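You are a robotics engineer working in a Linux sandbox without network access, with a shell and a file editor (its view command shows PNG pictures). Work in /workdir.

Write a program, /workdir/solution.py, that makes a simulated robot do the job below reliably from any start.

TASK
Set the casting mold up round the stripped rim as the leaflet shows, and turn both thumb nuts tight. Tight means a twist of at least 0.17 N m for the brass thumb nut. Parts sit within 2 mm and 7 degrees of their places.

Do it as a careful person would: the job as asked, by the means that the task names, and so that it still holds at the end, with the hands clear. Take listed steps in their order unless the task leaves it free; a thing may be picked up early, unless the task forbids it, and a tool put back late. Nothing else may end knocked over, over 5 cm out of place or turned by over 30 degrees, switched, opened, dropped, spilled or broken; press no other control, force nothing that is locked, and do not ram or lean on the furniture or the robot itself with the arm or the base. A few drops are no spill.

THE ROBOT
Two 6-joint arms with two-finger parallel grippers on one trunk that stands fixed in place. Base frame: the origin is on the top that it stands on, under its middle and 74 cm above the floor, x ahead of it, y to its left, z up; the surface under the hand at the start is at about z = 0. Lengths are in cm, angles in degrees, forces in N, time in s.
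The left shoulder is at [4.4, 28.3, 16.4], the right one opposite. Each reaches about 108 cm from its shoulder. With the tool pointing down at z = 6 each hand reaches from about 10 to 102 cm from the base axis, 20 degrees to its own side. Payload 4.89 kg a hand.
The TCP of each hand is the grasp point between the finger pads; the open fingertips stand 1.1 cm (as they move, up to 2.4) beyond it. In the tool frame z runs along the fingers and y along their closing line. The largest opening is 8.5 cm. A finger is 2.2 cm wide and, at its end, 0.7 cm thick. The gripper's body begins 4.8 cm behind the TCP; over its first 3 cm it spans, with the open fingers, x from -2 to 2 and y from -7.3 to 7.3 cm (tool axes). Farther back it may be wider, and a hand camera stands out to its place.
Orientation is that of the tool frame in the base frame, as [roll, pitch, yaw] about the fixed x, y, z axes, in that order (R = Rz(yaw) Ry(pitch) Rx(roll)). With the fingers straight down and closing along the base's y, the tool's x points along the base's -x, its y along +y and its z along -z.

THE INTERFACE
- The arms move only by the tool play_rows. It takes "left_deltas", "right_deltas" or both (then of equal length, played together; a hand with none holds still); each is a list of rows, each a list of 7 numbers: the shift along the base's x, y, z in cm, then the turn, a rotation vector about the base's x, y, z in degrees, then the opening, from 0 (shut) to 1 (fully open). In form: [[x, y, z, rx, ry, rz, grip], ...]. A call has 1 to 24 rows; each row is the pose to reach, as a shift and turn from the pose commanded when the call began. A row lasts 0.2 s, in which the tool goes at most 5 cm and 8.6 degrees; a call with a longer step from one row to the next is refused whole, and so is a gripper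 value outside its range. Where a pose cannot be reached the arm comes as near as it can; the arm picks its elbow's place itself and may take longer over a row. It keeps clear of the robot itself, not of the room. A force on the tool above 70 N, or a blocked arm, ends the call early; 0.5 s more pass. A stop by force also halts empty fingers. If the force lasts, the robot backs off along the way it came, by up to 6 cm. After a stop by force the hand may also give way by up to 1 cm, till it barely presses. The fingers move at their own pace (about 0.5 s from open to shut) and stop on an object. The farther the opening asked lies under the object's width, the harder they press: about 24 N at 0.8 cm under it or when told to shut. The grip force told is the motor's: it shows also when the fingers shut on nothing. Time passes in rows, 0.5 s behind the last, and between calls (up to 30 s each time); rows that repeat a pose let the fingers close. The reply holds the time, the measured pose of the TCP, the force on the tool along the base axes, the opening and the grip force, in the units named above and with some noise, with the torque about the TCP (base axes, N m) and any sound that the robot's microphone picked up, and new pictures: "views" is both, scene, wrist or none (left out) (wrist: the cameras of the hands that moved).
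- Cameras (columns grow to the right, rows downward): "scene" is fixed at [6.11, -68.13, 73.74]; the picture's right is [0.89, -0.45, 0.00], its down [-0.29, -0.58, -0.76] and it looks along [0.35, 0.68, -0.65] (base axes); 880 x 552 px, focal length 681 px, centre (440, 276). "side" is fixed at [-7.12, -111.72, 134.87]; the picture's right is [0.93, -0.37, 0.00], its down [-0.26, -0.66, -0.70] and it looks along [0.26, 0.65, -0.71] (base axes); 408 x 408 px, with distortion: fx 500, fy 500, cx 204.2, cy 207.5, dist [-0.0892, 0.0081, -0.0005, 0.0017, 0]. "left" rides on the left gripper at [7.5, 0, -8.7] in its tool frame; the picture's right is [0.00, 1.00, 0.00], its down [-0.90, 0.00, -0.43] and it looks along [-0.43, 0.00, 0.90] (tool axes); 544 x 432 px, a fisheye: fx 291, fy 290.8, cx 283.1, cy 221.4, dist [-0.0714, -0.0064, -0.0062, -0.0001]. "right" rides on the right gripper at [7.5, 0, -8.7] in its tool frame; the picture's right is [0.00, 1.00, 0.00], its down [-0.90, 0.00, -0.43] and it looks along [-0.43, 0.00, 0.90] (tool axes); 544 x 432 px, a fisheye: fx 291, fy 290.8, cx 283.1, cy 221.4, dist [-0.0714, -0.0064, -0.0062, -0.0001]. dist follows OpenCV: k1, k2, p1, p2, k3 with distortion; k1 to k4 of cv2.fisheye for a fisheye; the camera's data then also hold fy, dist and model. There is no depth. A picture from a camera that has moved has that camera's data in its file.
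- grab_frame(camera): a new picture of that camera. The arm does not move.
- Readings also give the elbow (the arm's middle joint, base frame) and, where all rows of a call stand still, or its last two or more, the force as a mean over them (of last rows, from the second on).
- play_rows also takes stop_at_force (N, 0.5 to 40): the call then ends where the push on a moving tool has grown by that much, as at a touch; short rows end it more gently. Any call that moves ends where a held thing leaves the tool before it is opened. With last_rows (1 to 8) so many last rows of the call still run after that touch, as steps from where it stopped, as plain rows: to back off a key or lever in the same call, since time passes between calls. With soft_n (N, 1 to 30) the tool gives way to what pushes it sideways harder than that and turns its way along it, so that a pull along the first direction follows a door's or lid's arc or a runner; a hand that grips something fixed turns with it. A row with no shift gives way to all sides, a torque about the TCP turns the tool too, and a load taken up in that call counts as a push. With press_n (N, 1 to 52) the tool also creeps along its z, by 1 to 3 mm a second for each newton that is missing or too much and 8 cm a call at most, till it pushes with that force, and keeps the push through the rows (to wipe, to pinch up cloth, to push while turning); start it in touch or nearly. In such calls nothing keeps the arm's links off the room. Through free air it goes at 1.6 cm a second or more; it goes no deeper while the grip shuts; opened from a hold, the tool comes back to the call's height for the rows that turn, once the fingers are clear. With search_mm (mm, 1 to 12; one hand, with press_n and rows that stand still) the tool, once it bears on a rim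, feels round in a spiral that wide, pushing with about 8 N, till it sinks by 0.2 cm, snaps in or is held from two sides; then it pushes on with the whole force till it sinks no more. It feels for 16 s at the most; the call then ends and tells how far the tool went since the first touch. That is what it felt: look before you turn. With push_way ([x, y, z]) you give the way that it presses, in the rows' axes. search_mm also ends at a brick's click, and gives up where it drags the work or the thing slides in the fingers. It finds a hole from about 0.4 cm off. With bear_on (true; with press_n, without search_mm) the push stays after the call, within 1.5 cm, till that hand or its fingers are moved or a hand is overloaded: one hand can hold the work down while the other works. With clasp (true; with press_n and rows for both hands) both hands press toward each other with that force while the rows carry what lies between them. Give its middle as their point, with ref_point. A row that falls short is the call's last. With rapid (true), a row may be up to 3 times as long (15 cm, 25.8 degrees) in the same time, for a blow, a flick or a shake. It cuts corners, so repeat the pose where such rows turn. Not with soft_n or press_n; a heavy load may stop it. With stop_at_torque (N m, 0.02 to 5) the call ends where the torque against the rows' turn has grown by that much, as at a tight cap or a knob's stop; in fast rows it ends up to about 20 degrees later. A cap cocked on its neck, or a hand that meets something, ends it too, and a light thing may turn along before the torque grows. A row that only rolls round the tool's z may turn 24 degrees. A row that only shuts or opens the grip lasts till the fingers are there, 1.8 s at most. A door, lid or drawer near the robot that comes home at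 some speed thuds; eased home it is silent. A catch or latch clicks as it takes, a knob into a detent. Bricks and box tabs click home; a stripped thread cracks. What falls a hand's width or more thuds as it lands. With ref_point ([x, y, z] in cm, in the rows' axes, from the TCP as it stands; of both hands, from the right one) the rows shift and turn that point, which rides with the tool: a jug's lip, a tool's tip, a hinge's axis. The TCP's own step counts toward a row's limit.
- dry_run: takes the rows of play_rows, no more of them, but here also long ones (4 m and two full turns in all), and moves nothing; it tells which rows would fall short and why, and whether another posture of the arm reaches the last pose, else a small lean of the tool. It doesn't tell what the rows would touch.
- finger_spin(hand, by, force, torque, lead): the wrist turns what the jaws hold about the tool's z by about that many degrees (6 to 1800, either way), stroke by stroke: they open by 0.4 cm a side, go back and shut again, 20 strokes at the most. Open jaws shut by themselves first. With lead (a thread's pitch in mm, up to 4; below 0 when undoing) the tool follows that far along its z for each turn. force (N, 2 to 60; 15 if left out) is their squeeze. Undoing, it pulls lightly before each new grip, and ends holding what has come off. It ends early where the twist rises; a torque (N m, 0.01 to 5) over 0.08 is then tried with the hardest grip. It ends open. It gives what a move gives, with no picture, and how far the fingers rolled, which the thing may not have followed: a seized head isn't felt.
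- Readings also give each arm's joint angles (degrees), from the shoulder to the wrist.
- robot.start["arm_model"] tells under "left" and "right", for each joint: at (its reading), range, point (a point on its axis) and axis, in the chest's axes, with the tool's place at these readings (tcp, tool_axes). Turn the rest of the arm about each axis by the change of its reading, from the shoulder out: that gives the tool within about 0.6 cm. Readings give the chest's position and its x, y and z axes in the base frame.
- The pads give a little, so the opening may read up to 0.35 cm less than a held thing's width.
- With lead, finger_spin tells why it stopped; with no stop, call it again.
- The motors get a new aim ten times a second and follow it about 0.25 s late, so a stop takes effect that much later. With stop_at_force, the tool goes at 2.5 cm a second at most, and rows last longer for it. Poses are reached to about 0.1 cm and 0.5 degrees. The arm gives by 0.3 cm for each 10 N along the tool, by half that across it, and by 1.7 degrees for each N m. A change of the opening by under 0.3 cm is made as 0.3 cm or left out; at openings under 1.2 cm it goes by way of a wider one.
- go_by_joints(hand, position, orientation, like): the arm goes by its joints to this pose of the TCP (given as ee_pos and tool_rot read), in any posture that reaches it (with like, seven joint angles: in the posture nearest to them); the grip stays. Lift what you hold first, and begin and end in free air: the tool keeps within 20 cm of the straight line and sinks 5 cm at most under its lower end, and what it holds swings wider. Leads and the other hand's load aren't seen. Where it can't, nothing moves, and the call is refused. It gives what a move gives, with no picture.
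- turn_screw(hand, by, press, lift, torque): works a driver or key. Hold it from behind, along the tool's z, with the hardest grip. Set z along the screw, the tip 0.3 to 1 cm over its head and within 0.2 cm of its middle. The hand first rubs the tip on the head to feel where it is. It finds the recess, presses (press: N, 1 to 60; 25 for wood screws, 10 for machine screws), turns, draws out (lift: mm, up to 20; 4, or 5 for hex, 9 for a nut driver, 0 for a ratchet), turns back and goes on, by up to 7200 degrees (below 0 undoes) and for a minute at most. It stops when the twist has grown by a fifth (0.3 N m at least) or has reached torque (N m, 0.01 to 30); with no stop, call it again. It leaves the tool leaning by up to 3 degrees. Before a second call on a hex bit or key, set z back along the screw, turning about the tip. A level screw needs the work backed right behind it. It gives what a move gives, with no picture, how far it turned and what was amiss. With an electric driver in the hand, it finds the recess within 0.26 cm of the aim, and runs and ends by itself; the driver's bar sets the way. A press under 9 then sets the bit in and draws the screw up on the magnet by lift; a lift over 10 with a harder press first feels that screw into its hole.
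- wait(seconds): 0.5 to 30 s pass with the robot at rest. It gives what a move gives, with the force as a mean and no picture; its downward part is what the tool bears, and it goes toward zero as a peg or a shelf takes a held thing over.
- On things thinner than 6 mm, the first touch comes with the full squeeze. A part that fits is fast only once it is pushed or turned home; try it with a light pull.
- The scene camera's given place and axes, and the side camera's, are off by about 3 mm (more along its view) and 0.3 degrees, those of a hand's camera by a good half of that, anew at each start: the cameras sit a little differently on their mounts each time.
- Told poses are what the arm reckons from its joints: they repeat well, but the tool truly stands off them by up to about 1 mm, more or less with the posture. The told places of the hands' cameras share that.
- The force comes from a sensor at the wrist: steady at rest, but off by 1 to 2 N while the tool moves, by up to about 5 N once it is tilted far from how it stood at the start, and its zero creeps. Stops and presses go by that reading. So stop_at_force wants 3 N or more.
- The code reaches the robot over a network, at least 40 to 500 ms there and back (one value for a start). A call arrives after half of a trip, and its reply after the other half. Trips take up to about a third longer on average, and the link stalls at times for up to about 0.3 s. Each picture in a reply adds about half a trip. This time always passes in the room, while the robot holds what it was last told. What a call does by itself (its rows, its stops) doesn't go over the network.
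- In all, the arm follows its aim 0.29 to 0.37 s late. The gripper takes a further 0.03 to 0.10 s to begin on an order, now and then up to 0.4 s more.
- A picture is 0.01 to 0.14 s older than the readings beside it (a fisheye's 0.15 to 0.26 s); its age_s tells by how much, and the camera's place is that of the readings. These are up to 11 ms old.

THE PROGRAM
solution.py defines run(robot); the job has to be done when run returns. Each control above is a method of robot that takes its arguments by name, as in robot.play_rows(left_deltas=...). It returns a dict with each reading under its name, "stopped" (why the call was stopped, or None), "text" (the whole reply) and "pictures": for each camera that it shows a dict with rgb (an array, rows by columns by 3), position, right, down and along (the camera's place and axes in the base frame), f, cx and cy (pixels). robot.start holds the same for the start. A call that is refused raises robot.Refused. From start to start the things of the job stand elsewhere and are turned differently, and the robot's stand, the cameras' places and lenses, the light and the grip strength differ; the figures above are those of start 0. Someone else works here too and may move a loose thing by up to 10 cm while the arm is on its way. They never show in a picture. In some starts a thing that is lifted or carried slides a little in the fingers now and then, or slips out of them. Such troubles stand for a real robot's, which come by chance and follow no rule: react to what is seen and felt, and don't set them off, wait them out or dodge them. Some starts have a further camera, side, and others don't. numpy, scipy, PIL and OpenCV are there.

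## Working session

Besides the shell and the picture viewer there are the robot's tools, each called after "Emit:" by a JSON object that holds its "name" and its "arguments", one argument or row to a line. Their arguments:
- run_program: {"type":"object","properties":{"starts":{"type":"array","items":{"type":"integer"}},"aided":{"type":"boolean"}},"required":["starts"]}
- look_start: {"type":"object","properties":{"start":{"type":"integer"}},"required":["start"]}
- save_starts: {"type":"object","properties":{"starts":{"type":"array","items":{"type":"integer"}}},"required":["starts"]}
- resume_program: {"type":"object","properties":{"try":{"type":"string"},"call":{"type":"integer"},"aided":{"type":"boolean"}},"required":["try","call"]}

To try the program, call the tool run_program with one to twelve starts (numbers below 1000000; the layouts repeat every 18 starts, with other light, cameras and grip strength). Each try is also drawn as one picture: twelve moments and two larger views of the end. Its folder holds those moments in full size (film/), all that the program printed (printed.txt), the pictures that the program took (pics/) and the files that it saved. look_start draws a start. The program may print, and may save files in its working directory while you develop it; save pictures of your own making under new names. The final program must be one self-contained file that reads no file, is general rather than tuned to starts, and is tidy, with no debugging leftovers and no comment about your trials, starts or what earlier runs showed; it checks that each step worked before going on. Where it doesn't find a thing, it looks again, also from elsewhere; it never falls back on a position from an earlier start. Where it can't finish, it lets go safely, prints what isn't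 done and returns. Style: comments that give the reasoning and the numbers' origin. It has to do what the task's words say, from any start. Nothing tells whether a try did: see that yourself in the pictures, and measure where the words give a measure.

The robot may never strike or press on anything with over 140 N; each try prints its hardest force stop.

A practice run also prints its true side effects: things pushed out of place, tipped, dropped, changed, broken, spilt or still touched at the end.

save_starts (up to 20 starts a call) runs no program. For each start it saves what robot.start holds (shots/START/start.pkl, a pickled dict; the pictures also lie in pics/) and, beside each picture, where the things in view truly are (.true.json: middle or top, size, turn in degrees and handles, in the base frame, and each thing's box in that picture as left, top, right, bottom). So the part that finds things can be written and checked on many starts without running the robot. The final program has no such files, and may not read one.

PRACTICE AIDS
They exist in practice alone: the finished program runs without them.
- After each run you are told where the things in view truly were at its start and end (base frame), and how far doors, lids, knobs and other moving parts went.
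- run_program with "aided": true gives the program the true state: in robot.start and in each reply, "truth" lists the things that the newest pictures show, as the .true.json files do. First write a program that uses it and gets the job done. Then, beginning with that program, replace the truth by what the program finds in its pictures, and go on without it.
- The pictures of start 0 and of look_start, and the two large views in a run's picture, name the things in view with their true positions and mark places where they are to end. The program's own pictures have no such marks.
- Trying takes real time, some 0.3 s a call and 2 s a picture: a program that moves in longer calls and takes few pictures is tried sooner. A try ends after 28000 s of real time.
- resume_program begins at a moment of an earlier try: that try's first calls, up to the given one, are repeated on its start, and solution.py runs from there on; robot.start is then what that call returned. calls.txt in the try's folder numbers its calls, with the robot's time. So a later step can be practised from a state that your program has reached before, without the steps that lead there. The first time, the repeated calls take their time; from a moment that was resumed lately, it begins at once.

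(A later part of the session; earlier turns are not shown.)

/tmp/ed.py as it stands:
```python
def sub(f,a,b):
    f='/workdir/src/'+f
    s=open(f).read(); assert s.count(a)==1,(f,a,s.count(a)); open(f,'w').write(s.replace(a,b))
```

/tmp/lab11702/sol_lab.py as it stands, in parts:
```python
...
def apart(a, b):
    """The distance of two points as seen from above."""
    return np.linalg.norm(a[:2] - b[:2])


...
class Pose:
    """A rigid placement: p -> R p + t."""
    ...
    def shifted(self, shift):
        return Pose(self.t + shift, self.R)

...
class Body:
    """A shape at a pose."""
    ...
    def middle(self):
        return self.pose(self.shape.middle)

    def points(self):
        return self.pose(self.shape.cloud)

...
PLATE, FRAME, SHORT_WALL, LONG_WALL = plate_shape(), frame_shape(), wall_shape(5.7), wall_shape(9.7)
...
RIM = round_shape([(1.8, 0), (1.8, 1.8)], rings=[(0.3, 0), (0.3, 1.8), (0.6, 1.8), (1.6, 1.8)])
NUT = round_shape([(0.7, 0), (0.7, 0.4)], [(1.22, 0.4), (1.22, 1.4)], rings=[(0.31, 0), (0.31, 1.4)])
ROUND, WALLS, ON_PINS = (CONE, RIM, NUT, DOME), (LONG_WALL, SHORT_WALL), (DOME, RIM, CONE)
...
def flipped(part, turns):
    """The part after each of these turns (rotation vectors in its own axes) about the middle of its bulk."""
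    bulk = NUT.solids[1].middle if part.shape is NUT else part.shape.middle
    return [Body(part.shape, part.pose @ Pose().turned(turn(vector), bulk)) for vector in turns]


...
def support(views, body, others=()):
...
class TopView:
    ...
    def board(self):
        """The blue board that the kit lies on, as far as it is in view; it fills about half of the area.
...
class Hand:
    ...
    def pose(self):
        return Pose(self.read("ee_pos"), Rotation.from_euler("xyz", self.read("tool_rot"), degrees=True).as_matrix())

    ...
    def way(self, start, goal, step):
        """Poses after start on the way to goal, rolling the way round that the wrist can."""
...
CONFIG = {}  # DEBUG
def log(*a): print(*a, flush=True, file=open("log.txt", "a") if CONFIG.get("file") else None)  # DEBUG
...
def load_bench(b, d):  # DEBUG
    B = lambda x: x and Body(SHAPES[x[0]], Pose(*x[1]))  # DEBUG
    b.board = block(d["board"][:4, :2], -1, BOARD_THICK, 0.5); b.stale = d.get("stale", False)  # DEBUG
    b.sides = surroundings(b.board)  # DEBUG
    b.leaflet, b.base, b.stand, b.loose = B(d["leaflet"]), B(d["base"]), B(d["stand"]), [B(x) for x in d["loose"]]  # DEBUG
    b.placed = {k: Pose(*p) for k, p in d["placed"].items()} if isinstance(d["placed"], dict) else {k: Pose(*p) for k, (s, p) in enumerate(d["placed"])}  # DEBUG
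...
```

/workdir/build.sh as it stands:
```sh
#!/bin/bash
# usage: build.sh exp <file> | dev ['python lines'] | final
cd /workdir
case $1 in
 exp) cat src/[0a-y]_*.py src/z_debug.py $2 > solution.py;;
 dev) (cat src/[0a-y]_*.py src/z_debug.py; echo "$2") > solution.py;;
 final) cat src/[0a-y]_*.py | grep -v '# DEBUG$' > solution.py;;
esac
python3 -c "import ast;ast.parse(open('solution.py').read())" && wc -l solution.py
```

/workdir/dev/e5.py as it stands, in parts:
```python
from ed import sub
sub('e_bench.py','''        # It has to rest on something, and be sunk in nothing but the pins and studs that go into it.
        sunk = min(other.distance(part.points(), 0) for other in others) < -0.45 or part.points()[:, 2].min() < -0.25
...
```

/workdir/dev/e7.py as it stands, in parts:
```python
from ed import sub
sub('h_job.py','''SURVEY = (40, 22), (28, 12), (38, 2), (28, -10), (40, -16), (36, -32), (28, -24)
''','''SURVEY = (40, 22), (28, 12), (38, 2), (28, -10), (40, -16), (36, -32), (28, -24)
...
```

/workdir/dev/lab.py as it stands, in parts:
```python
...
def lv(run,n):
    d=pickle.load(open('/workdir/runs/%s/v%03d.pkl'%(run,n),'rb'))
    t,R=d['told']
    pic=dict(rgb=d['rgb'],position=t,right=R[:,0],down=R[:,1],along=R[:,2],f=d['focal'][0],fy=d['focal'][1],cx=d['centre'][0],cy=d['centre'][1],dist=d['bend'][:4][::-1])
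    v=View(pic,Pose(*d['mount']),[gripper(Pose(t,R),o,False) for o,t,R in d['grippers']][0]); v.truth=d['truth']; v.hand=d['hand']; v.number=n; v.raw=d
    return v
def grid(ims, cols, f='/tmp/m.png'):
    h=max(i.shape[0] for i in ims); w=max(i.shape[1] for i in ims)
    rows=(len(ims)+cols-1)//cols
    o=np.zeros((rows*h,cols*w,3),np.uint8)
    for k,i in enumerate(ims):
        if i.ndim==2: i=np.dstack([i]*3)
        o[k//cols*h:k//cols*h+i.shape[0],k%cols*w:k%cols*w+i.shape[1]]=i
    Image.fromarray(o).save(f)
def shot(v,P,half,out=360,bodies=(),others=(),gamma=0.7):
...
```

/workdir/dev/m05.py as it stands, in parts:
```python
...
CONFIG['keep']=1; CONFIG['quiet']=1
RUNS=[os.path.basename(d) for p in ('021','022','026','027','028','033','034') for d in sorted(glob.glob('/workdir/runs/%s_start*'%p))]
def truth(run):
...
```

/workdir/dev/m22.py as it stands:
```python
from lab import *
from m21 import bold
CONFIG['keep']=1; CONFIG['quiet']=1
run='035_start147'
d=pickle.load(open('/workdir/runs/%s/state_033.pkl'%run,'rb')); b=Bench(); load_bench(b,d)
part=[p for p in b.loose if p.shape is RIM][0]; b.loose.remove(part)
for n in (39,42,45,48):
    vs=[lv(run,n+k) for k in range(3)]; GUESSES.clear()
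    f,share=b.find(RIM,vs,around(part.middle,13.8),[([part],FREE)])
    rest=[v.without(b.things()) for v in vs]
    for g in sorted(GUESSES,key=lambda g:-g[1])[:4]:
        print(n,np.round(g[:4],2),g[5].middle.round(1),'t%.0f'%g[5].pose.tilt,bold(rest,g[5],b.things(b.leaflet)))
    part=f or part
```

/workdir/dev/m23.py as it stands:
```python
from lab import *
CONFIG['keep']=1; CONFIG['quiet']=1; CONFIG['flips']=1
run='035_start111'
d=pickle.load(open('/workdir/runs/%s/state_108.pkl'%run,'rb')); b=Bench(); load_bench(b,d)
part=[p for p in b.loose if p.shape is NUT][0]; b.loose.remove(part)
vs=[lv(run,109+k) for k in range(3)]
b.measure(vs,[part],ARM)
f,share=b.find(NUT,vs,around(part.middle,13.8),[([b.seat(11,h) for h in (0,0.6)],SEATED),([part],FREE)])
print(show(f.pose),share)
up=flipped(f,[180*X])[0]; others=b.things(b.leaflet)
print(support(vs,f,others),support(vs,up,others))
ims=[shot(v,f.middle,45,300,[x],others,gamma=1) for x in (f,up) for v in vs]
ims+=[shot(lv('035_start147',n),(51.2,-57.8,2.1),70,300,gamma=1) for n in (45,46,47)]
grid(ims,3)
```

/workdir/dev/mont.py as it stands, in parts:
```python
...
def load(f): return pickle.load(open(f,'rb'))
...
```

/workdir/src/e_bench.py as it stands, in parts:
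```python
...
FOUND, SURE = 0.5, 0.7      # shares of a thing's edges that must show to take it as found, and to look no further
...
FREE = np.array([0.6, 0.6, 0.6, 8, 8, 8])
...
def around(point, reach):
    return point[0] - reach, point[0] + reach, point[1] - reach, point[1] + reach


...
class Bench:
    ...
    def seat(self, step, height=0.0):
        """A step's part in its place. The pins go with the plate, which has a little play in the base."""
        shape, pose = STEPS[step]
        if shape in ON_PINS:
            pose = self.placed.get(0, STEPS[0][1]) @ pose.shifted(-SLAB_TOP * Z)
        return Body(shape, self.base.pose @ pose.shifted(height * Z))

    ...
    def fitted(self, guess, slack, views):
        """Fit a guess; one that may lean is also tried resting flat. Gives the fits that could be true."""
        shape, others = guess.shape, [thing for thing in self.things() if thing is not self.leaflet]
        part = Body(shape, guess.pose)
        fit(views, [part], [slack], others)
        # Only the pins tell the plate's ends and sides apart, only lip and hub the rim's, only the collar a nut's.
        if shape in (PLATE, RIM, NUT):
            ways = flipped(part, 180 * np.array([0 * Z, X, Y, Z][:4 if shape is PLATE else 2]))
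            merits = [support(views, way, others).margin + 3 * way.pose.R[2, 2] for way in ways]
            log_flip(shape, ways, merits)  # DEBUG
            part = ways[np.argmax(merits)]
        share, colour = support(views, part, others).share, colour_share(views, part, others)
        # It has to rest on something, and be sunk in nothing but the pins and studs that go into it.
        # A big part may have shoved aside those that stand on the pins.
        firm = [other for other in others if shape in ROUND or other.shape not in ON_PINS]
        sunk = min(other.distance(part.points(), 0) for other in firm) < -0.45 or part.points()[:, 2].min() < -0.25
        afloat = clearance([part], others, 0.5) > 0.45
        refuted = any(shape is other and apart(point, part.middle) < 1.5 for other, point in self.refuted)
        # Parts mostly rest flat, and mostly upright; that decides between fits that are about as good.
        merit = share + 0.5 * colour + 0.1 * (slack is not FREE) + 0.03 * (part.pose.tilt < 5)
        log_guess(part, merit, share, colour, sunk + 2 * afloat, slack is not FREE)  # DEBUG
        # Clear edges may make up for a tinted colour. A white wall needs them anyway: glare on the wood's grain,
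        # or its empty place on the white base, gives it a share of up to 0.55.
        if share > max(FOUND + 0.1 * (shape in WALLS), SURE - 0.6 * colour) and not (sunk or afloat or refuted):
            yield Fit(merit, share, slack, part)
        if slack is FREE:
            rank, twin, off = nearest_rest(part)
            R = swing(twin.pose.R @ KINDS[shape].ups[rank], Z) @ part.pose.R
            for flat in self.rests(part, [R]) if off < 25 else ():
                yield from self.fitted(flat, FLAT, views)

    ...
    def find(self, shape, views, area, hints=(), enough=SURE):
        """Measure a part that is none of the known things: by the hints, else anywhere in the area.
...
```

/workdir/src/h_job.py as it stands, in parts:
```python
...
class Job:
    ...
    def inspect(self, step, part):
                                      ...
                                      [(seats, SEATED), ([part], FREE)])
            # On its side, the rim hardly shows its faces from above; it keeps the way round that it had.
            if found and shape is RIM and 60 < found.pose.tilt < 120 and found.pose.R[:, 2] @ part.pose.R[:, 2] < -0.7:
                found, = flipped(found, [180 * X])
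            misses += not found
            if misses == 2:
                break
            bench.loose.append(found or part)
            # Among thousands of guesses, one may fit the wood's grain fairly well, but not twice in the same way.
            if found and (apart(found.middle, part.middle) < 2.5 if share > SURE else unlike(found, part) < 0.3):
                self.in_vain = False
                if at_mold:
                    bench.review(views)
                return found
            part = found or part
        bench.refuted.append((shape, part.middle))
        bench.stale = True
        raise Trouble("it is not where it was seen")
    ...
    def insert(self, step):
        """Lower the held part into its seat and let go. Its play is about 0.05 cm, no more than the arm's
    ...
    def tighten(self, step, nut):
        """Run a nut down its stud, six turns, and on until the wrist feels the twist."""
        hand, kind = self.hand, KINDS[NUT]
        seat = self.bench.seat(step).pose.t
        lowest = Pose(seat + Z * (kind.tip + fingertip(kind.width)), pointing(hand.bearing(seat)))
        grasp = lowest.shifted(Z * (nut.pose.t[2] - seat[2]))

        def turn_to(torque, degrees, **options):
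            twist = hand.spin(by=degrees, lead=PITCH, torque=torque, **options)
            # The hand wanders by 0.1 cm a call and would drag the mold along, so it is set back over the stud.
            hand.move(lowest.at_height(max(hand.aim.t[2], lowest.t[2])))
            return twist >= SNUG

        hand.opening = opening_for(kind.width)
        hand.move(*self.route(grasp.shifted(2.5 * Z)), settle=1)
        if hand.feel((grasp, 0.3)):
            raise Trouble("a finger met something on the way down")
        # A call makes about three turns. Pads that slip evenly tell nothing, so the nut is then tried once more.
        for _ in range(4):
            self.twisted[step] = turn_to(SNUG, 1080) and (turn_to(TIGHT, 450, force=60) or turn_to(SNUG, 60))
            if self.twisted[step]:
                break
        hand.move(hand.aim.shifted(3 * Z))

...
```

```bash
cd /workdir/dev; grep -n -A14 "find 107 NUT" ../runs/028_start56/log.txt | cut -c1-170; cat > m25.py <<'E'
from lab import *
R=pickle.load(open('/tmp/flip.pkl','rb'))
print([(r[0],r[1][0],r[2],r[3]) for r in R if r[1][1]=='NUT' and r[2]>10])
import re
l=[l for l in open('/workdir/runs/028_start56/log.txt')]
k=[i for i,x in enumerate(l) if 'find 107 NUT' in x][0]
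m=re.match(r'  part \((.*) \| (.*)\) over',l[k+1]); P=np.array(m[1].split(),float)-0.7*Z
grid([shot(lv('028_start56',n),P,45,300,gamma=0.8) for n in (107,108,109)],3)
E
python3 m25.py; grep -l -E "NUT.*t1[5-8][0-9]" ../runs/*/log.txt ../runs/*/printed.txt 2>/dev/null | head -20
```

```text
154:  find 107 NUT guesses 6 ['1.21/0.74 t180', '1.09/0.71free t179']
155-  part (34.13 1.20 8.47 | 180.0 -0.0 86.2) over seat inf
156-  grip left (34.31 2.45 9.58 | -179.5 -49.7 -100.5) width 2.4 2.48 [ 2.5 -0.3  1.8] up [1. 0. 0.]
157-  put down (24.88 5.31 1.82 | -100.1 -90.0 0.0) tool (24.68 4.21 3.09 | 180.0 40.3 -100.1) picky True
158-  touched at 0.05 2.48 [-1.4  1.   0.3]
159-== 10 nut clock 684.1 view 109 cpu 88
160-  find 110 NUT guesses 2 ['1.07/0.70 t90', '0.98/0.71free t90']
161-  part (24.76 5.37 1.84 | 48.7 -90.0 -147.8) over seat inf
162-  grip left (25.13 7.79 3.28 | -179.7 34.9 81.2) width 2.4 2.52 [2.7 0.1 0.7] up [0. 0. 1.]
163-  put down (25.00 8.00 0.60 | 0.0 0.0 80.9) tool (24.77 6.58 3.05 | -180.0 -55.1 80.9) picky True
164-  touched at 0.04 2.48 [-2.4  0.2  0.2]
165-== 10 nut clock 723.8 view 112 cpu 89
166-  find 113 NUT guesses 2 ['1.39/0.91 t0', '1.29/0.92free t3']
167-  part (24.86 8.05 0.60 | -0.0 0.0 80.8) over seat inf
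168-  grip left (24.86 8.04 3.37 | 180.0 0.2 89.2) width 2.4 2.48 [0.1 0.9 0.8] up None
[('028_start56', 107, 179, np.float64(7.8)), ('028_start56', 110, 90, np.float64(1.9)), ('035_start111', 109, 178, np.float64(8.1))]
../runs/026_start53/log.txt
../runs/027_start100/log.txt
../runs/027_start103/log.txt
../runs/028_start56/log.txt
../runs/033_start67/log.txt
../runs/035_start111/log.txt
../runs/021_start27/printed.txt
```

View /tmp/m.png

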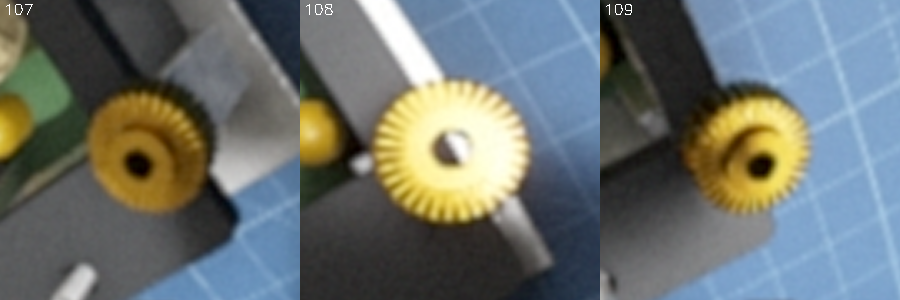

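```bash
cd /workdir; cat dev/ed.py; python3 - <<'E'
import sys; sys.path.insert(0,'dev')
from ed import sub
sub('e_bench.py','''        if shape in (PLATE, RIM, NUT):
            ways = flipped(part, 180 * np.array([0 * Z, X, Y, Z][:4 if shape is PLATE else 2]))
            merits = [support(views, way, others).margin + 3 * way.pose.R[2, 2] for way in ways]
''','''        # Upright is likelier. Glints on a nut's top may score 10 for a collar; a real one scores about 50.
        if shape in (PLATE, RIM, NUT):
            ways = flipped(part, 180 * np.array([0 * Z, X, Y, Z][:4 if shape is PLATE else 2]))
            upright = 10 if shape is NUT else 3
            merits = [support(views, way, others).margin + upright * way.pose.R[2, 2] for way in ways]
''')
sub('e_bench.py','''        refuted = any(shape is other and apart(point, part.middle) < 1.5 for other, point in self.refuted)
''','''        refuted = any(shape is other and apart(point, part.middle) < 1.5 for other, point in self.refuted)
        # Well past the board's ends stand other people's things, which may pass for a part and must be left alone.
        astray = abs(part.middle[1] - self.board.middle[1]) > self.board.shape.size[1] / 2 + 8
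''')
sub('e_bench.py','''        if share > max(FOUND + 0.1 * (shape in WALLS), SURE - 0.6 * colour) and not (sunk or afloat or refuted):
''','''        needed = max(FOUND + 0.1 * (shape in WALLS), SURE - 0.6 * colour)
        if share > needed and not (sunk or afloat or refuted or astray):
''')
sub('h_job.py','''            # Among thousands of guesses, one may fit the wood's grain fairly well, but not twice in the same way.
''','''            # Among thousands of guesses, one may fit fairly well by chance, but not twice in the same way.
''')
sub('h_job.py','''        grasp = lowest.shifted(Z * (nut.pose.t[2] - seat[2]))
''','''        grasp = lowest.shifted(Z * (nut.middle[2] - self.bench.seat(step).middle[2]))
''')
E
grep -n "def block" -A6 src/*.py; grep -n "self.size\|self.middle" src/*.py | head; cd dev; cat > m26.py <<'E'
from lab import *
d=pickle.load(open('/workdir/runs/035_start147/state_033.pkl','rb')); b=Bench(); load_bench(b,d)
print(b.board.middle,b.board.shape.size)
E
python3 m26.py; python3 m22.py | head -0; python3 m23.py
```

```text
def sub(f,a,b):
    f='/workdir/src/'+f
    s=open(f).read(); assert s.count(a)==1,(f,a,s.count(a)); open(f,'w').write(s.replace(a,b))
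src/a_geometry.py:259:def block(outline, z0, z1, spacing):
src/a_geometry.py-260-    shape = Shape((0, 0, z1))
src/a_geometry.py-261-    shape.solids.append(prism(outline, z0, z1, spacing))
src/a_geometry.py-262-    shape.loop(outline, z1, spacing=spacing)
src/a_geometry.py-263-    return Body(shape, Pose())
src/a_geometry.py-264-
src/a_geometry.py-265-
src/a_geometry.py:102:        self.middle = corners.mean(0)
src/a_geometry.py:103:        self.radius = np.linalg.norm(corners - self.middle, axis=1).max()
src/a_geometry.py:143:        self.size = np.array(size, float)
src/a_geometry.py:145:        self.middle = Z * size[2] / 2
[0.  0.  0.3] [0.  0.  0.6]
  base 109 (38.10 -8.93 0.63 | -0.0 0.0 -89.5) 0.82
    flip NUT [(1, 7.01, 111.0), (178, 7.4, 100.4)]
    flip NUT [(1, 7.02, 109.6), (178, 7.41, 95.6)]
    flip NUT [(2, 7.01, 111.8), (177, 7.39, 100.2)]
    flip NUT [(0, 8.37, 16.0), (179, 8.77, -1.6)]
    flip NUT [(0, 7.03, 110.2), (179, 7.43, 96.6)]
    flip NUT [(2, 1.83, -2.2), (177, 2.21, -30.0)]
    flip NUT [(0, 2.3, 2.8), (179, 2.7, -17.4)]
    flip NUT [(0, 3.0, 6.0), (179, 3.4, -21.0)]
    flip NUT [(0, 4.51, -1.8), (179, 4.91, -35.8)]
    flip NUT [(0, 4.28, 5.6), (179, 4.68, -18.0)]
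    flip NUT [(0, 6.99, -0.8), (179, 7.39, -24.0)]
    flip NUT [(2, 2.64, 7.0), (177, 3.01, -9.0)]
    flip NUT [(0, 2.99, 8.8), (179, 3.39, -14.0)]
    flip NUT [(0, 4.59, 9.0), (179, 4.99, -9.4)]
    flip NUT [(0, 7.01, 1.8), (179, 7.41, -36.8)]
    flip NUT [(1, 4.12, -0.4), (178, 4.51, -31.8)]
    flip NUT [(0, 3.01, 13.2), (179, 3.41, -11.8)]
    flip NUT [(0, 4.51, 7.4), (179, 4.91, -18.0)]
    flip NUT [(0, 4.29, 5.8), (179, 4.69, -17.4)]
    flip NUT [(0, 5.79, -6.8), (179, 6.19, -28.0)]
    flip NUT [(0, 6.99, 1.0), (179, 7.39, -29.0)]
    flip NUT [(4, 4.07, 6.6), (175, 4.43, -21.2)]
    flip NUT [(0, 1.8, 9.2), (179, 2.2, -17.2)]
    flip NUT [(0, 3.0, 6.6), (179, 3.4, -19.4)]
    flip NUT [(0, 4.29, 4.0), (179, 4.69, -31.2)]
    flip NUT [(0, 4.41, -5.4), (179, 4.81, -31.4)]
    flip NUT [(0, 4.19, 6.8), (179, 4.59, -13.0)]
    flip NUT [(0, 7.0, -6.4), (179, 7.4, -35.6)]
    flip NUT [(9, 6.8, -5.1), (170, 7.12, -33.3)]
    flip NUT [(0, 3.0, 5.4), (179, 3.4, -19.6)]
    flip NUT [(0, 4.19, -6.2), (179, 4.59, -29.0)]
    flip NUT [(0, 4.5, -4.2), (179, 4.9, -37.4)]
    flip NUT [(0, 5.8, 7.6), (179, 6.2, -16.4)]
    flip NUT [(0, 6.99, 2.6), (179, 7.39, -27.0)]
    flip NUT [(0, 2.79, 9.4), (179, 3.18, -23.2)]
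    flip NUT [(0, 4.3, 6.6), (179, 4.7, -29.0)]
    flip NUT [(0, 3.0, -2.6), (179, 3.4, -41.6)]
    flip NUT [(0, 4.4, 5.0), (179, 4.8, -29.0)]
    flip NUT [(0, 4.1, 10.0), (179, 4.5, -26.4)]
    flip NUT [(0, 4.86, 2.6), (179, 5.26, -31.8)]
    flip NUT [(0, 3.0, 11.2), (179, 3.4, -16.0)]
    flip NUT [(0, 4.59, 1.8), (179, 4.99, -34.4)]
    flip NUT [(0, 6.99, -3.0), (179, 7.39, -29.2)]
    flip NUT [(2, 2.59, 6.6), (177, 2.97, -11.4)]
    flip NUT [(0, 3.0, 11.8), (179, 3.4, -8.2)]
    flip NUT [(0, 6.19, -11.0), (179, 6.59, -50.8)]
    flip NUT [(8, 5.46, -4.1), (171, 5.78, -35.3)]
    flip NUT [(0, 6.19, -19.0), (179, 6.59, -33.8)]
    flip NUT [(176, 8.32, 45.8), (3, 7.95, 43.4)]
    flip NUT [(179, 8.41, 19.6), (0, 8.01, 29.4)]
    flip NUT [(179, 7.15, 32.6), (0, 6.75, 37.0)]
    flip NUT [(2, 7.0, 111.8), (177, 7.38, 107.8)]
    flip NUT [(0, 8.37, 20.8), (179, 8.77, 2.6)]
    flip NUT [(0, 7.04, 111.6), (179, 7.44, 104.0)]
    flip NUT [(0, 1.8, 10.0), (179, 2.2, -10.0)]
    flip NUT [(0, 7.04, 116.2), (179, 7.44, 105.6)]
    flip NUT [(89, 1.81, 5.4), (90, 1.81, 8.4)]
    flip NUT [(90, 6.93, 44.2), (89, 6.93, 33.8)]
    flip NUT [(90, 1.8, 1.8), (89, 1.8, 1.6)]
    flip NUT [(89, 7.04, 22.8), (90, 7.04, 9.6)]
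    flip NUT [(89, 1.8, 0.8), (90, 1.8, 1.6)]
    flip NUT [(90, 7.0, 25.2), (89, 7.0, 3.8)]
    flip NUT [(89, 1.8, 0.0), (90, 1.8, -1.4)]
    flip NUT [(90, 7.04, 15.8), (89, 7.04, 8.4)]
    flip NUT [(89, 1.8, 0.0), (90, 1.8, 0.6)]
    flip NUT [(90, 6.96, 25.6), (89, 6.96, 24.8)]
    flip NUT [(89, 1.8, 0.8), (90, 1.8, 0.8)]
    flip NUT [(89, 7.02, 23.2), (90, 7.02, 9.6)]
    flip NUT [(90, 1.8, 0.4), (89, 1.8, 0.4)]
    flip NUT [(89, 7.03, 4.6), (90, 7.03, 10.4)]
    flip NUT [(89, 1.8, 1.4), (90, 1.8, 1.4)]
    flip NUT [(90, 6.96, 25.6), (89, 6.96, 14.2)]
    flip NUT [(89, 1.8, 0.0), (90, 1.8, -0.0)]
    flip NUT [(90, 6.96, 12.8), (89, 6.96, 11.4)]
    flip NUT [(89, 1.8, 0.0), (90, 1.8, -0.0)]
    flip NUT [(89, 6.91, 46.6), (90, 6.91, 30.0)]
    flip NUT [(89, 1.8, 0.0), (90, 1.8, -0.0)]
    flip NUT [(89, 6.95, 42.2), (90, 6.95, 36.0)]
    flip NUT [(90, 1.8, 4.4), (89, 1.8, 4.2)]
    flip NUT [(89, 6.98, 21.0), (90, 6.98, 15.2)]
    flip NUT [(179, 1.8, -10.6), (0, 1.4, 9.4)]
    flip NUT [(179, 7.14, 34.0), (0, 6.74, 33.0)]
    flip NUT [(17, 7.14, 41.3), (162, 7.36, 33.1)]
    flip NUT [(0, 8.37, 15.4), (179, 8.77, -5.0)]
    flip NUT [(0, 7.04, 115.2), (179, 7.44, 109.2)]
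    flip NUT [(143, 7.04, 59.6), (36, 7.03, 45.0)]
    flip NUT [(147, 7.06, 51.8), (32, 7.01, 44.2)]
    flip NUT [(161, 7.17, 25.3), (18, 6.95, 38.1)]
    flip NUT [(0, 8.36, 14.2), (179, 8.76, -12.8)]
    flip NUT [(0, 7.04, 108.8), (179, 7.43, 99.8)]
    flip NUT [(170, 6.82, 15.1), (9, 6.51, 24.1)]
    flip NUT [(0, 7.03, 110.4), (179, 7.43, 108.2)]
    flip NUT [(0, 6.98, 7.0), (179, 7.38, -11.4)]
    flip NUT [(90, 6.97, 15.6), (89, 6.97, 19.4)]
    flip NUT [(89, 7.0, 24.6), (90, 7.0, 26.2)]
    flip NUT [(89, 6.94, 8.6), (90, 6.94, 2.0)]
    flip NUT [(89, 6.98, 13.4), (90, 6.98, 15.2)]
    flip NUT [(89, 7.01, 18.0), (90, 7.01, 6.2)]
    flip NUT [(89, 6.97, 12.0), (90, 6.97, -5.6)]
    flip NUT [(90, 7.02, 35.4), (89, 7.02, 24.2)]
    flip NUT [(89, 7.02, 25.8), (90, 7.02, 3.6)]
    flip NUT [(89, 6.98, 21.6), (90, 6.98, 7.6)]
    flip NUT [(89, 7.04, 28.2), (90, 7.04, 17.8)]
    flip NUT [(90, 7.0, 14.2), (89, 7.0, 20.2)]
    flip NUT [(89, 6.97, 24.0), (90, 6.97, 15.8)]
    flip NUT [(179, 6.94, 15.4), (0, 6.54, 28.2)]
    flip NUT [(170, 7.08, 9.3), (9, 6.77, 7.1)]
    flip NUT [(179, 6.94, 18.4), (0, 6.54, 25.6)]
    flip NUT [(0, 5.8, -7.4), (179, 6.2, -43.6)]
    flip NUT [(0, 6.96, -17.8), (179, 7.36, -36.4)]
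    flip NUT [(89, 5.81, -16.4), (90, 5.81, -11.2)]
    flip NUT [(90, 7.0, -28.6), (89, 7.0, -20.8)]
    flip NUT [(89, 5.81, -16.8), (90, 5.81, -24.6)]
    flip NUT [(89, 6.98, -40.6), (90, 6.98, -25.4)]
    flip NUT [(90, 5.8, -16.0), (89, 5.8, -21.2)]
    flip NUT [(90, 6.97, -19.4), (89, 6.97, -26.8)]
    flip NUT [(89, 5.78, -32.2), (90, 5.78, -27.8)]
    flip NUT [(89, 6.99, -27.0), (90, 6.99, -29.0)]
    flip NUT [(90, 5.8, -23.0), (89, 5.8, -21.0)]
    flip NUT [(89, 6.99, -18.0), (90, 6.99, -12.2)]
    flip NUT [(90, 5.81, -29.2), (89, 5.81, -25.8)]
    flip NUT [(90, 7.0, -24.0), (89, 7.0, -27.2)]
    flip NUT [(90, 5.82, -24.2), (89, 5.82, -20.2)]
    flip NUT [(89, 7.02, -26.4), (90, 7.02, -26.0)]
    flip NUT [(89, 5.82, -19.6), (90, 5.82, -18.8)]
    flip NUT [(90, 7.01, -28.6), (89, 7.01, -27.8)]
    flip NUT [(90, 5.8, -28.8), (89, 5.8, -23.2)]
    flip NUT [(89, 7.01, -18.4), (90, 7.01, -25.6)]
    flip NUT [(89, 5.8, -20.0), (90, 5.8, -7.2)]
    flip NUT [(89, 7.01, -16.4), (90, 7.01, -12.2)]
    flip NUT [(89, 5.8, -8.6), (90, 5.8, -8.8)]
    flip NUT [(89, 6.99, -27.2), (90, 6.99, -31.0)]
    flip NUT [(90, 5.79, -24.0), (89, 5.79, -26.6)]
    flip NUT [(89, 6.99, -7.8), (90, 6.99, -19.4)]
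    flip NUT [(179, 5.79, -25.2), (0, 5.39, 11.0)]
    flip NUT [(179, 6.96, -32.4), (0, 6.56, 7.4)]
    flip NUT [(96, 3.25, 4.5), (83, 3.25, 4.7)]
    flip NUT [(90, 1.8, 6.4), (89, 1.8, 4.4)]
    flip NUT [(90, 7.0, -19.8), (89, 7.0, -5.8)]
    flip NUT [(108, 2.84, 6.3), (71, 2.84, 11.1)]
    flip NUT [(89, 1.8, 2.8), (90, 1.8, 2.8)]
    flip NUT [(90, 6.99, -18.0), (89, 6.99, -19.0)]
    flip NUT [(97, 3.32, 0.9), (82, 3.32, 3.7)]
    flip NUT [(90, 3.0, 4.8), (89, 3.0, 2.8)]
    flip NUT [(90, 7.02, -37.8), (89, 7.02, -26.8)]
    flip NUT [(139, 2.91, -4.6), (40, 2.91, 8.4)]
    flip NUT [(109, 2.54, 0.2), (70, 2.54, 5.0)]
    flip NUT [(90, 1.8, 0.4), (90, 1.8, 0.2)]
    flip NUT [(90, 6.99, -13.4), (89, 6.99, 1.2)]
    flip NUT [(0, 8.36, 21.0), (179, 8.76, 1.4)]
    flip NUT [(0, 7.04, 116.2), (179, 7.44, 105.6)]
    flip NUT [(90, 8.35, 20.0), (89, 8.35, 9.2)]
    flip NUT [(89, 7.0, 53.4), (90, 7.0, 47.6)]
    flip NUT [(90, 8.37, 18.6), (89, 8.37, 11.8)]
    flip NUT [(90, 6.97, 32.0), (89, 6.97, 27.8)]
    flip NUT [(89, 8.45, 16.6), (90, 8.45, 8.4)]
    flip NUT [(89, 6.95, 15.4), (90, 6.95, 7.2)]
    flip NUT [(90, 8.4, 26.6), (89, 8.4, 25.2)]
    flip NUT [(90, 6.95, 36.6), (89, 6.95, 32.8)]
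    flip NUT [(89, 8.36, 21.2), (90, 8.36, 21.4)]
    flip NUT [(89, 6.93, 36.0), (90, 6.93, 27.8)]
    flip NUT [(89, 8.43, 7.2), (90, 8.43, 6.6)]
    flip NUT [(89, 6.97, 30.6), (90, 6.97, 36.8)]
    flip NUT [(90, 8.37, 13.2), (89, 8.37, 14.8)]
    flip NUT [(89, 6.94, 35.8), (90, 6.94, 31.0)]
    flip NUT [(90, 8.35, 7.8), (89, 8.35, 8.2)]
    flip NUT [(89, 6.95, 36.2), (90, 6.95, 30.4)]
    flip NUT [(89, 8.41, 20.6), (90, 8.41, 22.0)]
    flip NUT [(89, 6.99, 19.4), (90, 6.99, 29.4)]
    flip NUT [(90, 8.38, 40.2), (89, 8.38, 16.4)]
    flip NUT [(90, 7.01, 35.2), (89, 7.01, 45.0)]
    flip NUT [(89, 8.39, 16.4), (90, 8.39, 13.0)]
    flip NUT [(89, 6.95, 36.0), (90, 6.95, 47.2)]
    flip NUT [(89, 8.36, 28.8), (90, 8.36, 37.6)]
    flip NUT [(90, 6.96, 49.4), (89, 6.96, 42.6)]
    flip NUT [(179, 8.4, 21.4), (0, 8.0, 35.2)]
    flip NUT [(179, 7.15, 32.6), (0, 6.75, 33.0)]
    flip NUT [(2, 7.0, 109.4), (177, 7.37, 95.0)]
    flip NUT [(0, 8.39, 14.8), (179, 8.79, -3.4)]
    flip NUT [(0, 7.04, 109.2), (179, 7.44, 100.4)]
    flip NUT [(16, 7.36, 30.0), (163, 7.59, 26.6)]
    flip NUT [(0, 8.38, 14.8), (179, 8.78, -11.8)]
    flip NUT [(0, 7.03, 111.2), (179, 7.43, 102.2)]
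    flip NUT [(37, 6.83, 48.4), (142, 6.84, 47.0)]
    flip NUT [(3, 6.99, 112.6), (176, 7.36, 107.0)]
    flip NUT [(0, 8.36, 24.2), (179, 8.76, -4.6)]
    flip NUT [(0, 7.04, 116.2), (179, 7.44, 109.0)]
    flip NUT [(159, 6.47, 4.9), (20, 6.28, 17.9)]
    flip NUT [(0, 1.8, 10.6), (179, 2.2, -9.4)]
    flip NUT [(0, 6.98, 17.2), (179, 7.38, 6.4)]Exception ignored on flushing sys.stdout:
BrokenPipeError: [Errno 32] Broken pipe
Traceback (most recent call last):
  File "/workdir/dev/m23.py", line 9, in <module>
    print(show(f.pose),share)
               ^^^^^^
AttributeError: 'NoneType' object has no attribute 'pose'
```

```bash
cd /workdir; python3 - <<'E'
import sys; sys.path.insert(0,'dev')
from ed import sub
sub('e_bench.py','''        astray = abs(part.middle[1] - self.board.middle[1]) > self.board.shape.size[1] / 2 + 8
''','''        astray = np.abs(self.board.points()[:, 1] - part.middle[1]).min() > 8
''')
E
cd dev; cat > m26.py <<'E'
from lab import *
CONFIG['quiet']=1
run='035_start147'
d=pickle.load(open('/workdir/runs/%s/state_033.pkl'%run,'rb')); b=Bench(); load_bench(b,d)
y=np.unique(b.board.points()[:,1].round(1)); print(len(b.board.points()),y.min(),y.max(),np.diff(y).max())
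part=[p for p in b.loose if p.shape is RIM][0]; b.loose.remove(part)
for n in (39,45):
    f,share=b.find(RIM,[lv(run,n+k) for k in range(3)],around(part.middle,13.8),[([part],FREE)]); print(n,f and (f.middle.round(1),f.pose.tilt),share)
d=pickle.load(open('/workdir/runs/028_start56/state_106.pkl','rb')); b=Bench(); load_bench(b,d)
part=Body(NUT,Pose((34.13,1.2,7.1)))
f,share=b.find(NUT,[lv('028_start56',107+k) for k in range(3)],around(part.middle,13.8),[([part],FREE)]); print(f and (f.middle.round(1),f.pose.tilt),share)
E
python3 m26.py 2>&1 | tail -8; python3 m23.py 2>&1 | head -8
```

```text
1658 -44.6 26.6 0.5
39 None 0
45 None 0
Traceback (most recent call last):
  File "/workdir/dev/m26.py", line 9, in <module>
    d=pickle.load(open('/workdir/runs/028_start56/state_106.pkl','rb')); b=Bench(); load_bench(b,d)
                  ~~~~^^^^^^^^^^^^^^^^^^^^^^^^^^^^^^^^^^^^^^^^^^^^^^^^
FileNotFoundError: [Errno 2] No such file or directory: '/workdir/runs/028_start56/state_106.pkl'
  base 109 (38.10 -8.93 0.63 | -0.0 0.0 -89.5) 0.82
    flip NUT [(1, 7.01, 111.0), (178, 7.4, 100.4)]
    flip NUT [(1, 7.02, 109.6), (178, 7.41, 95.6)]
(38.22 -15.97 7.05 | 1.8 -0.8 -89.5) 0.8714285714285714
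Support(good=np.int64(245), seen=np.int64(271), burnt=np.int64(0)) Support(good=np.int64(302), seen=np.int64(430), burnt=np.int64(0))
```

```bash
cd /workdir/dev; ls ../runs/028_start56/state_1*; cat > m26.py <<'E'
from lab import *
CONFIG['quiet']=1
f=sorted(glob.glob('/workdir/runs/028_start56/state_10*.pkl')); f=[x for x in f if int(x[-7:-4])<107][-1]
d=pickle.load(open(f,'rb')); b=Bench(); load_bench(b,d)
b.loose=[p for p in b.loose if not (p.shape is NUT and p.middle[2]>4)]
part=Body(NUT,Pose((34.13,1.2,7.1)))
f,share=b.find(NUT,[lv('028_start56',107+k) for k in range(3)],around(part.middle,13.8),[([part],FREE)]); print(f and (f.middle.round(1),f.pose.tilt),share)
E
python3 m26.py 2>&1 | tail -3; sed -i "s/'033','034'/'033','034','035'/" m05.py; (timeout 560 python3 m05.py 2>&1 | grep '!!' | cut -c1-200)
```

```text
../runs/028_start56/state_100.pkl
../runs/028_start56/state_103.pkl
../runs/028_start56/state_109.pkl
../runs/028_start56/state_112.pkl
../runs/028_start56/state_116.pkl
../runs/028_start56/state_119.pkl
../runs/028_start56/state_122.pkl
../runs/028_start56/state_126.pkl
../runs/028_start56/state_129.pkl
(array([34.1,  1.2,  7.7]), np.float64(179.98106150770877)) 0.7442528735632183
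035_start147 L3 t76 237 !!RIM 0.51 t90/14 [ 33.3 -48.    1.8]/[16.9 17.9  1.3] !!SHO [28.5 17.4  3.1]/[25.2 17.5  3.2] !!NUT 0.71 [ 27.2 -22.8   1.3]/[20.6 -9.   1.3]
```

```bash
cd /workdir; ./build.sh final; python3 dev/undefined.py | grep -v "unused local"; cp solution.py dev/final_1130.py; rm -rf dev/src_bak_1130; cp -r src dev/src_bak_1130; grep -n -E "DEBUG|log\(|log_|CONFIG|open\(|pickle|truth" solution.py; diff dev/final_0900.py solution.py | grep '^>' | cut -c1-140 | tail -45
```

```text
1985 solution.py
unused globals: ['run']
unused methods: []
long lines: []
718:    r, g, b = np.moveaxis(np.log(rgb + 8), -1, 0)
> 
>         supports = [support(views, wall, [stand]) for wall in walls]
>         if max(shown.share for shown in supports) > FOUND + 0.05:
>             # Most of a short wall's edges also lie on a long one, so what decides is whether the further ones show.
>             found.append(walls[np.argmax([shown.good - FOUND * shown.seen for shown in supports])])
>     def floors(self, part):
>         """The heights of what lies under a part's middle, or so near that the part may rest on its edge."""
>         eye, reach = part.middle + 100 * Z, np.clip(0.4 * part.shape.size[1], 0.4, 1.5)
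>         rays = unit(at_height(np.vstack([(0, 0), polygon(0, 0, reach, 6)]), -100))
>         ranges = np.min([thing.entry(eye, rays) for thing in self.things()], 0)
>         return {round(max(eye[2] - distance, 0), 1) for distance in ranges}
>         floors = self.floors(part)
>         # Upright is likelier. Glints on a nut's top may score 10 for a collar; a real one scores about 50.
>             upright = 10 if shape is NUT else 3
>             merits = [support(views, way, others).margin + upright * way.pose.R[2, 2] for way in ways]
>         # Well past the board's ends stand other people's things, which may pass for a part and must be left alone.
>         astray = np.abs(self.board.points()[:, 1] - part.middle[1]).min() > 8
>         needed = max(FOUND + 0.1 * (shape in WALLS), SURE - 0.6 * colour)
>         if share > needed and not (sunk or afloat or refuted or astray):
>             # The leaflet's drawings, the pale stand and things of the same colour would match as well.
>             alike = [thing for thing in things
>                      if thing in (self.leaflet, self.stand) or COLOURS.get(thing.shape) is COLOURS[shape]]
>         """Measure a part that is none of the known things: by the hints, else anywhere in the area.
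>         Returns the part, or None, and the share of its edges that show."""
>         if not fits:
>             return None, 0
>         _, share, slack, part = max(fits, key=lambda fitted: fitted.merit)
>         fit(views, [part], [slack], self.things(self.leaflet), FINE, view_slack=ARM)
>         return part, share
>             while self.missing(shape) and (part := self.find(shape, views, TABLE, enough=FOUND + 0.05)[0]):
>                 part, _ = self.find(seat.shape, views, around(seat.middle, 12), [([seat], FREE)])
>         self.in_vain = False    # no part has been confirmed since the table was last looked over
>         poses = [kept_in(above @ Pose((x, y, 0)), self.bench.board) for x, y in ((0, -7), (-8, 0), (0, 7))]
>         # The two cameras differ in brightness, and what is lost in glare in one may show in the other.
>         if self.in_vain:
>             self.change_hands()
>         hand, bench, self.in_vain = self.hand, self.bench, True
>         for look in range(4):
>             views = self.look_at(part, 70 * (look > 0))
>             found, share = bench.find(shape, views, around(part.middle, 12 + shape.size[0] / 2),
>                                       [(seats, SEATED), ([part], FREE)])
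>             # Among thousands of guesses, one may fit fairly well by chance, but not twice in the same way.
>             if found and (apart(found.middle, part.middle) < 2.5 if share > SURE else unlike(found, part) < 0.3):
>                 self.in_vain = False
>         grasp = lowest.shifted(Z * (nut.middle[2] - self.bench.seat(step).middle[2]))
```

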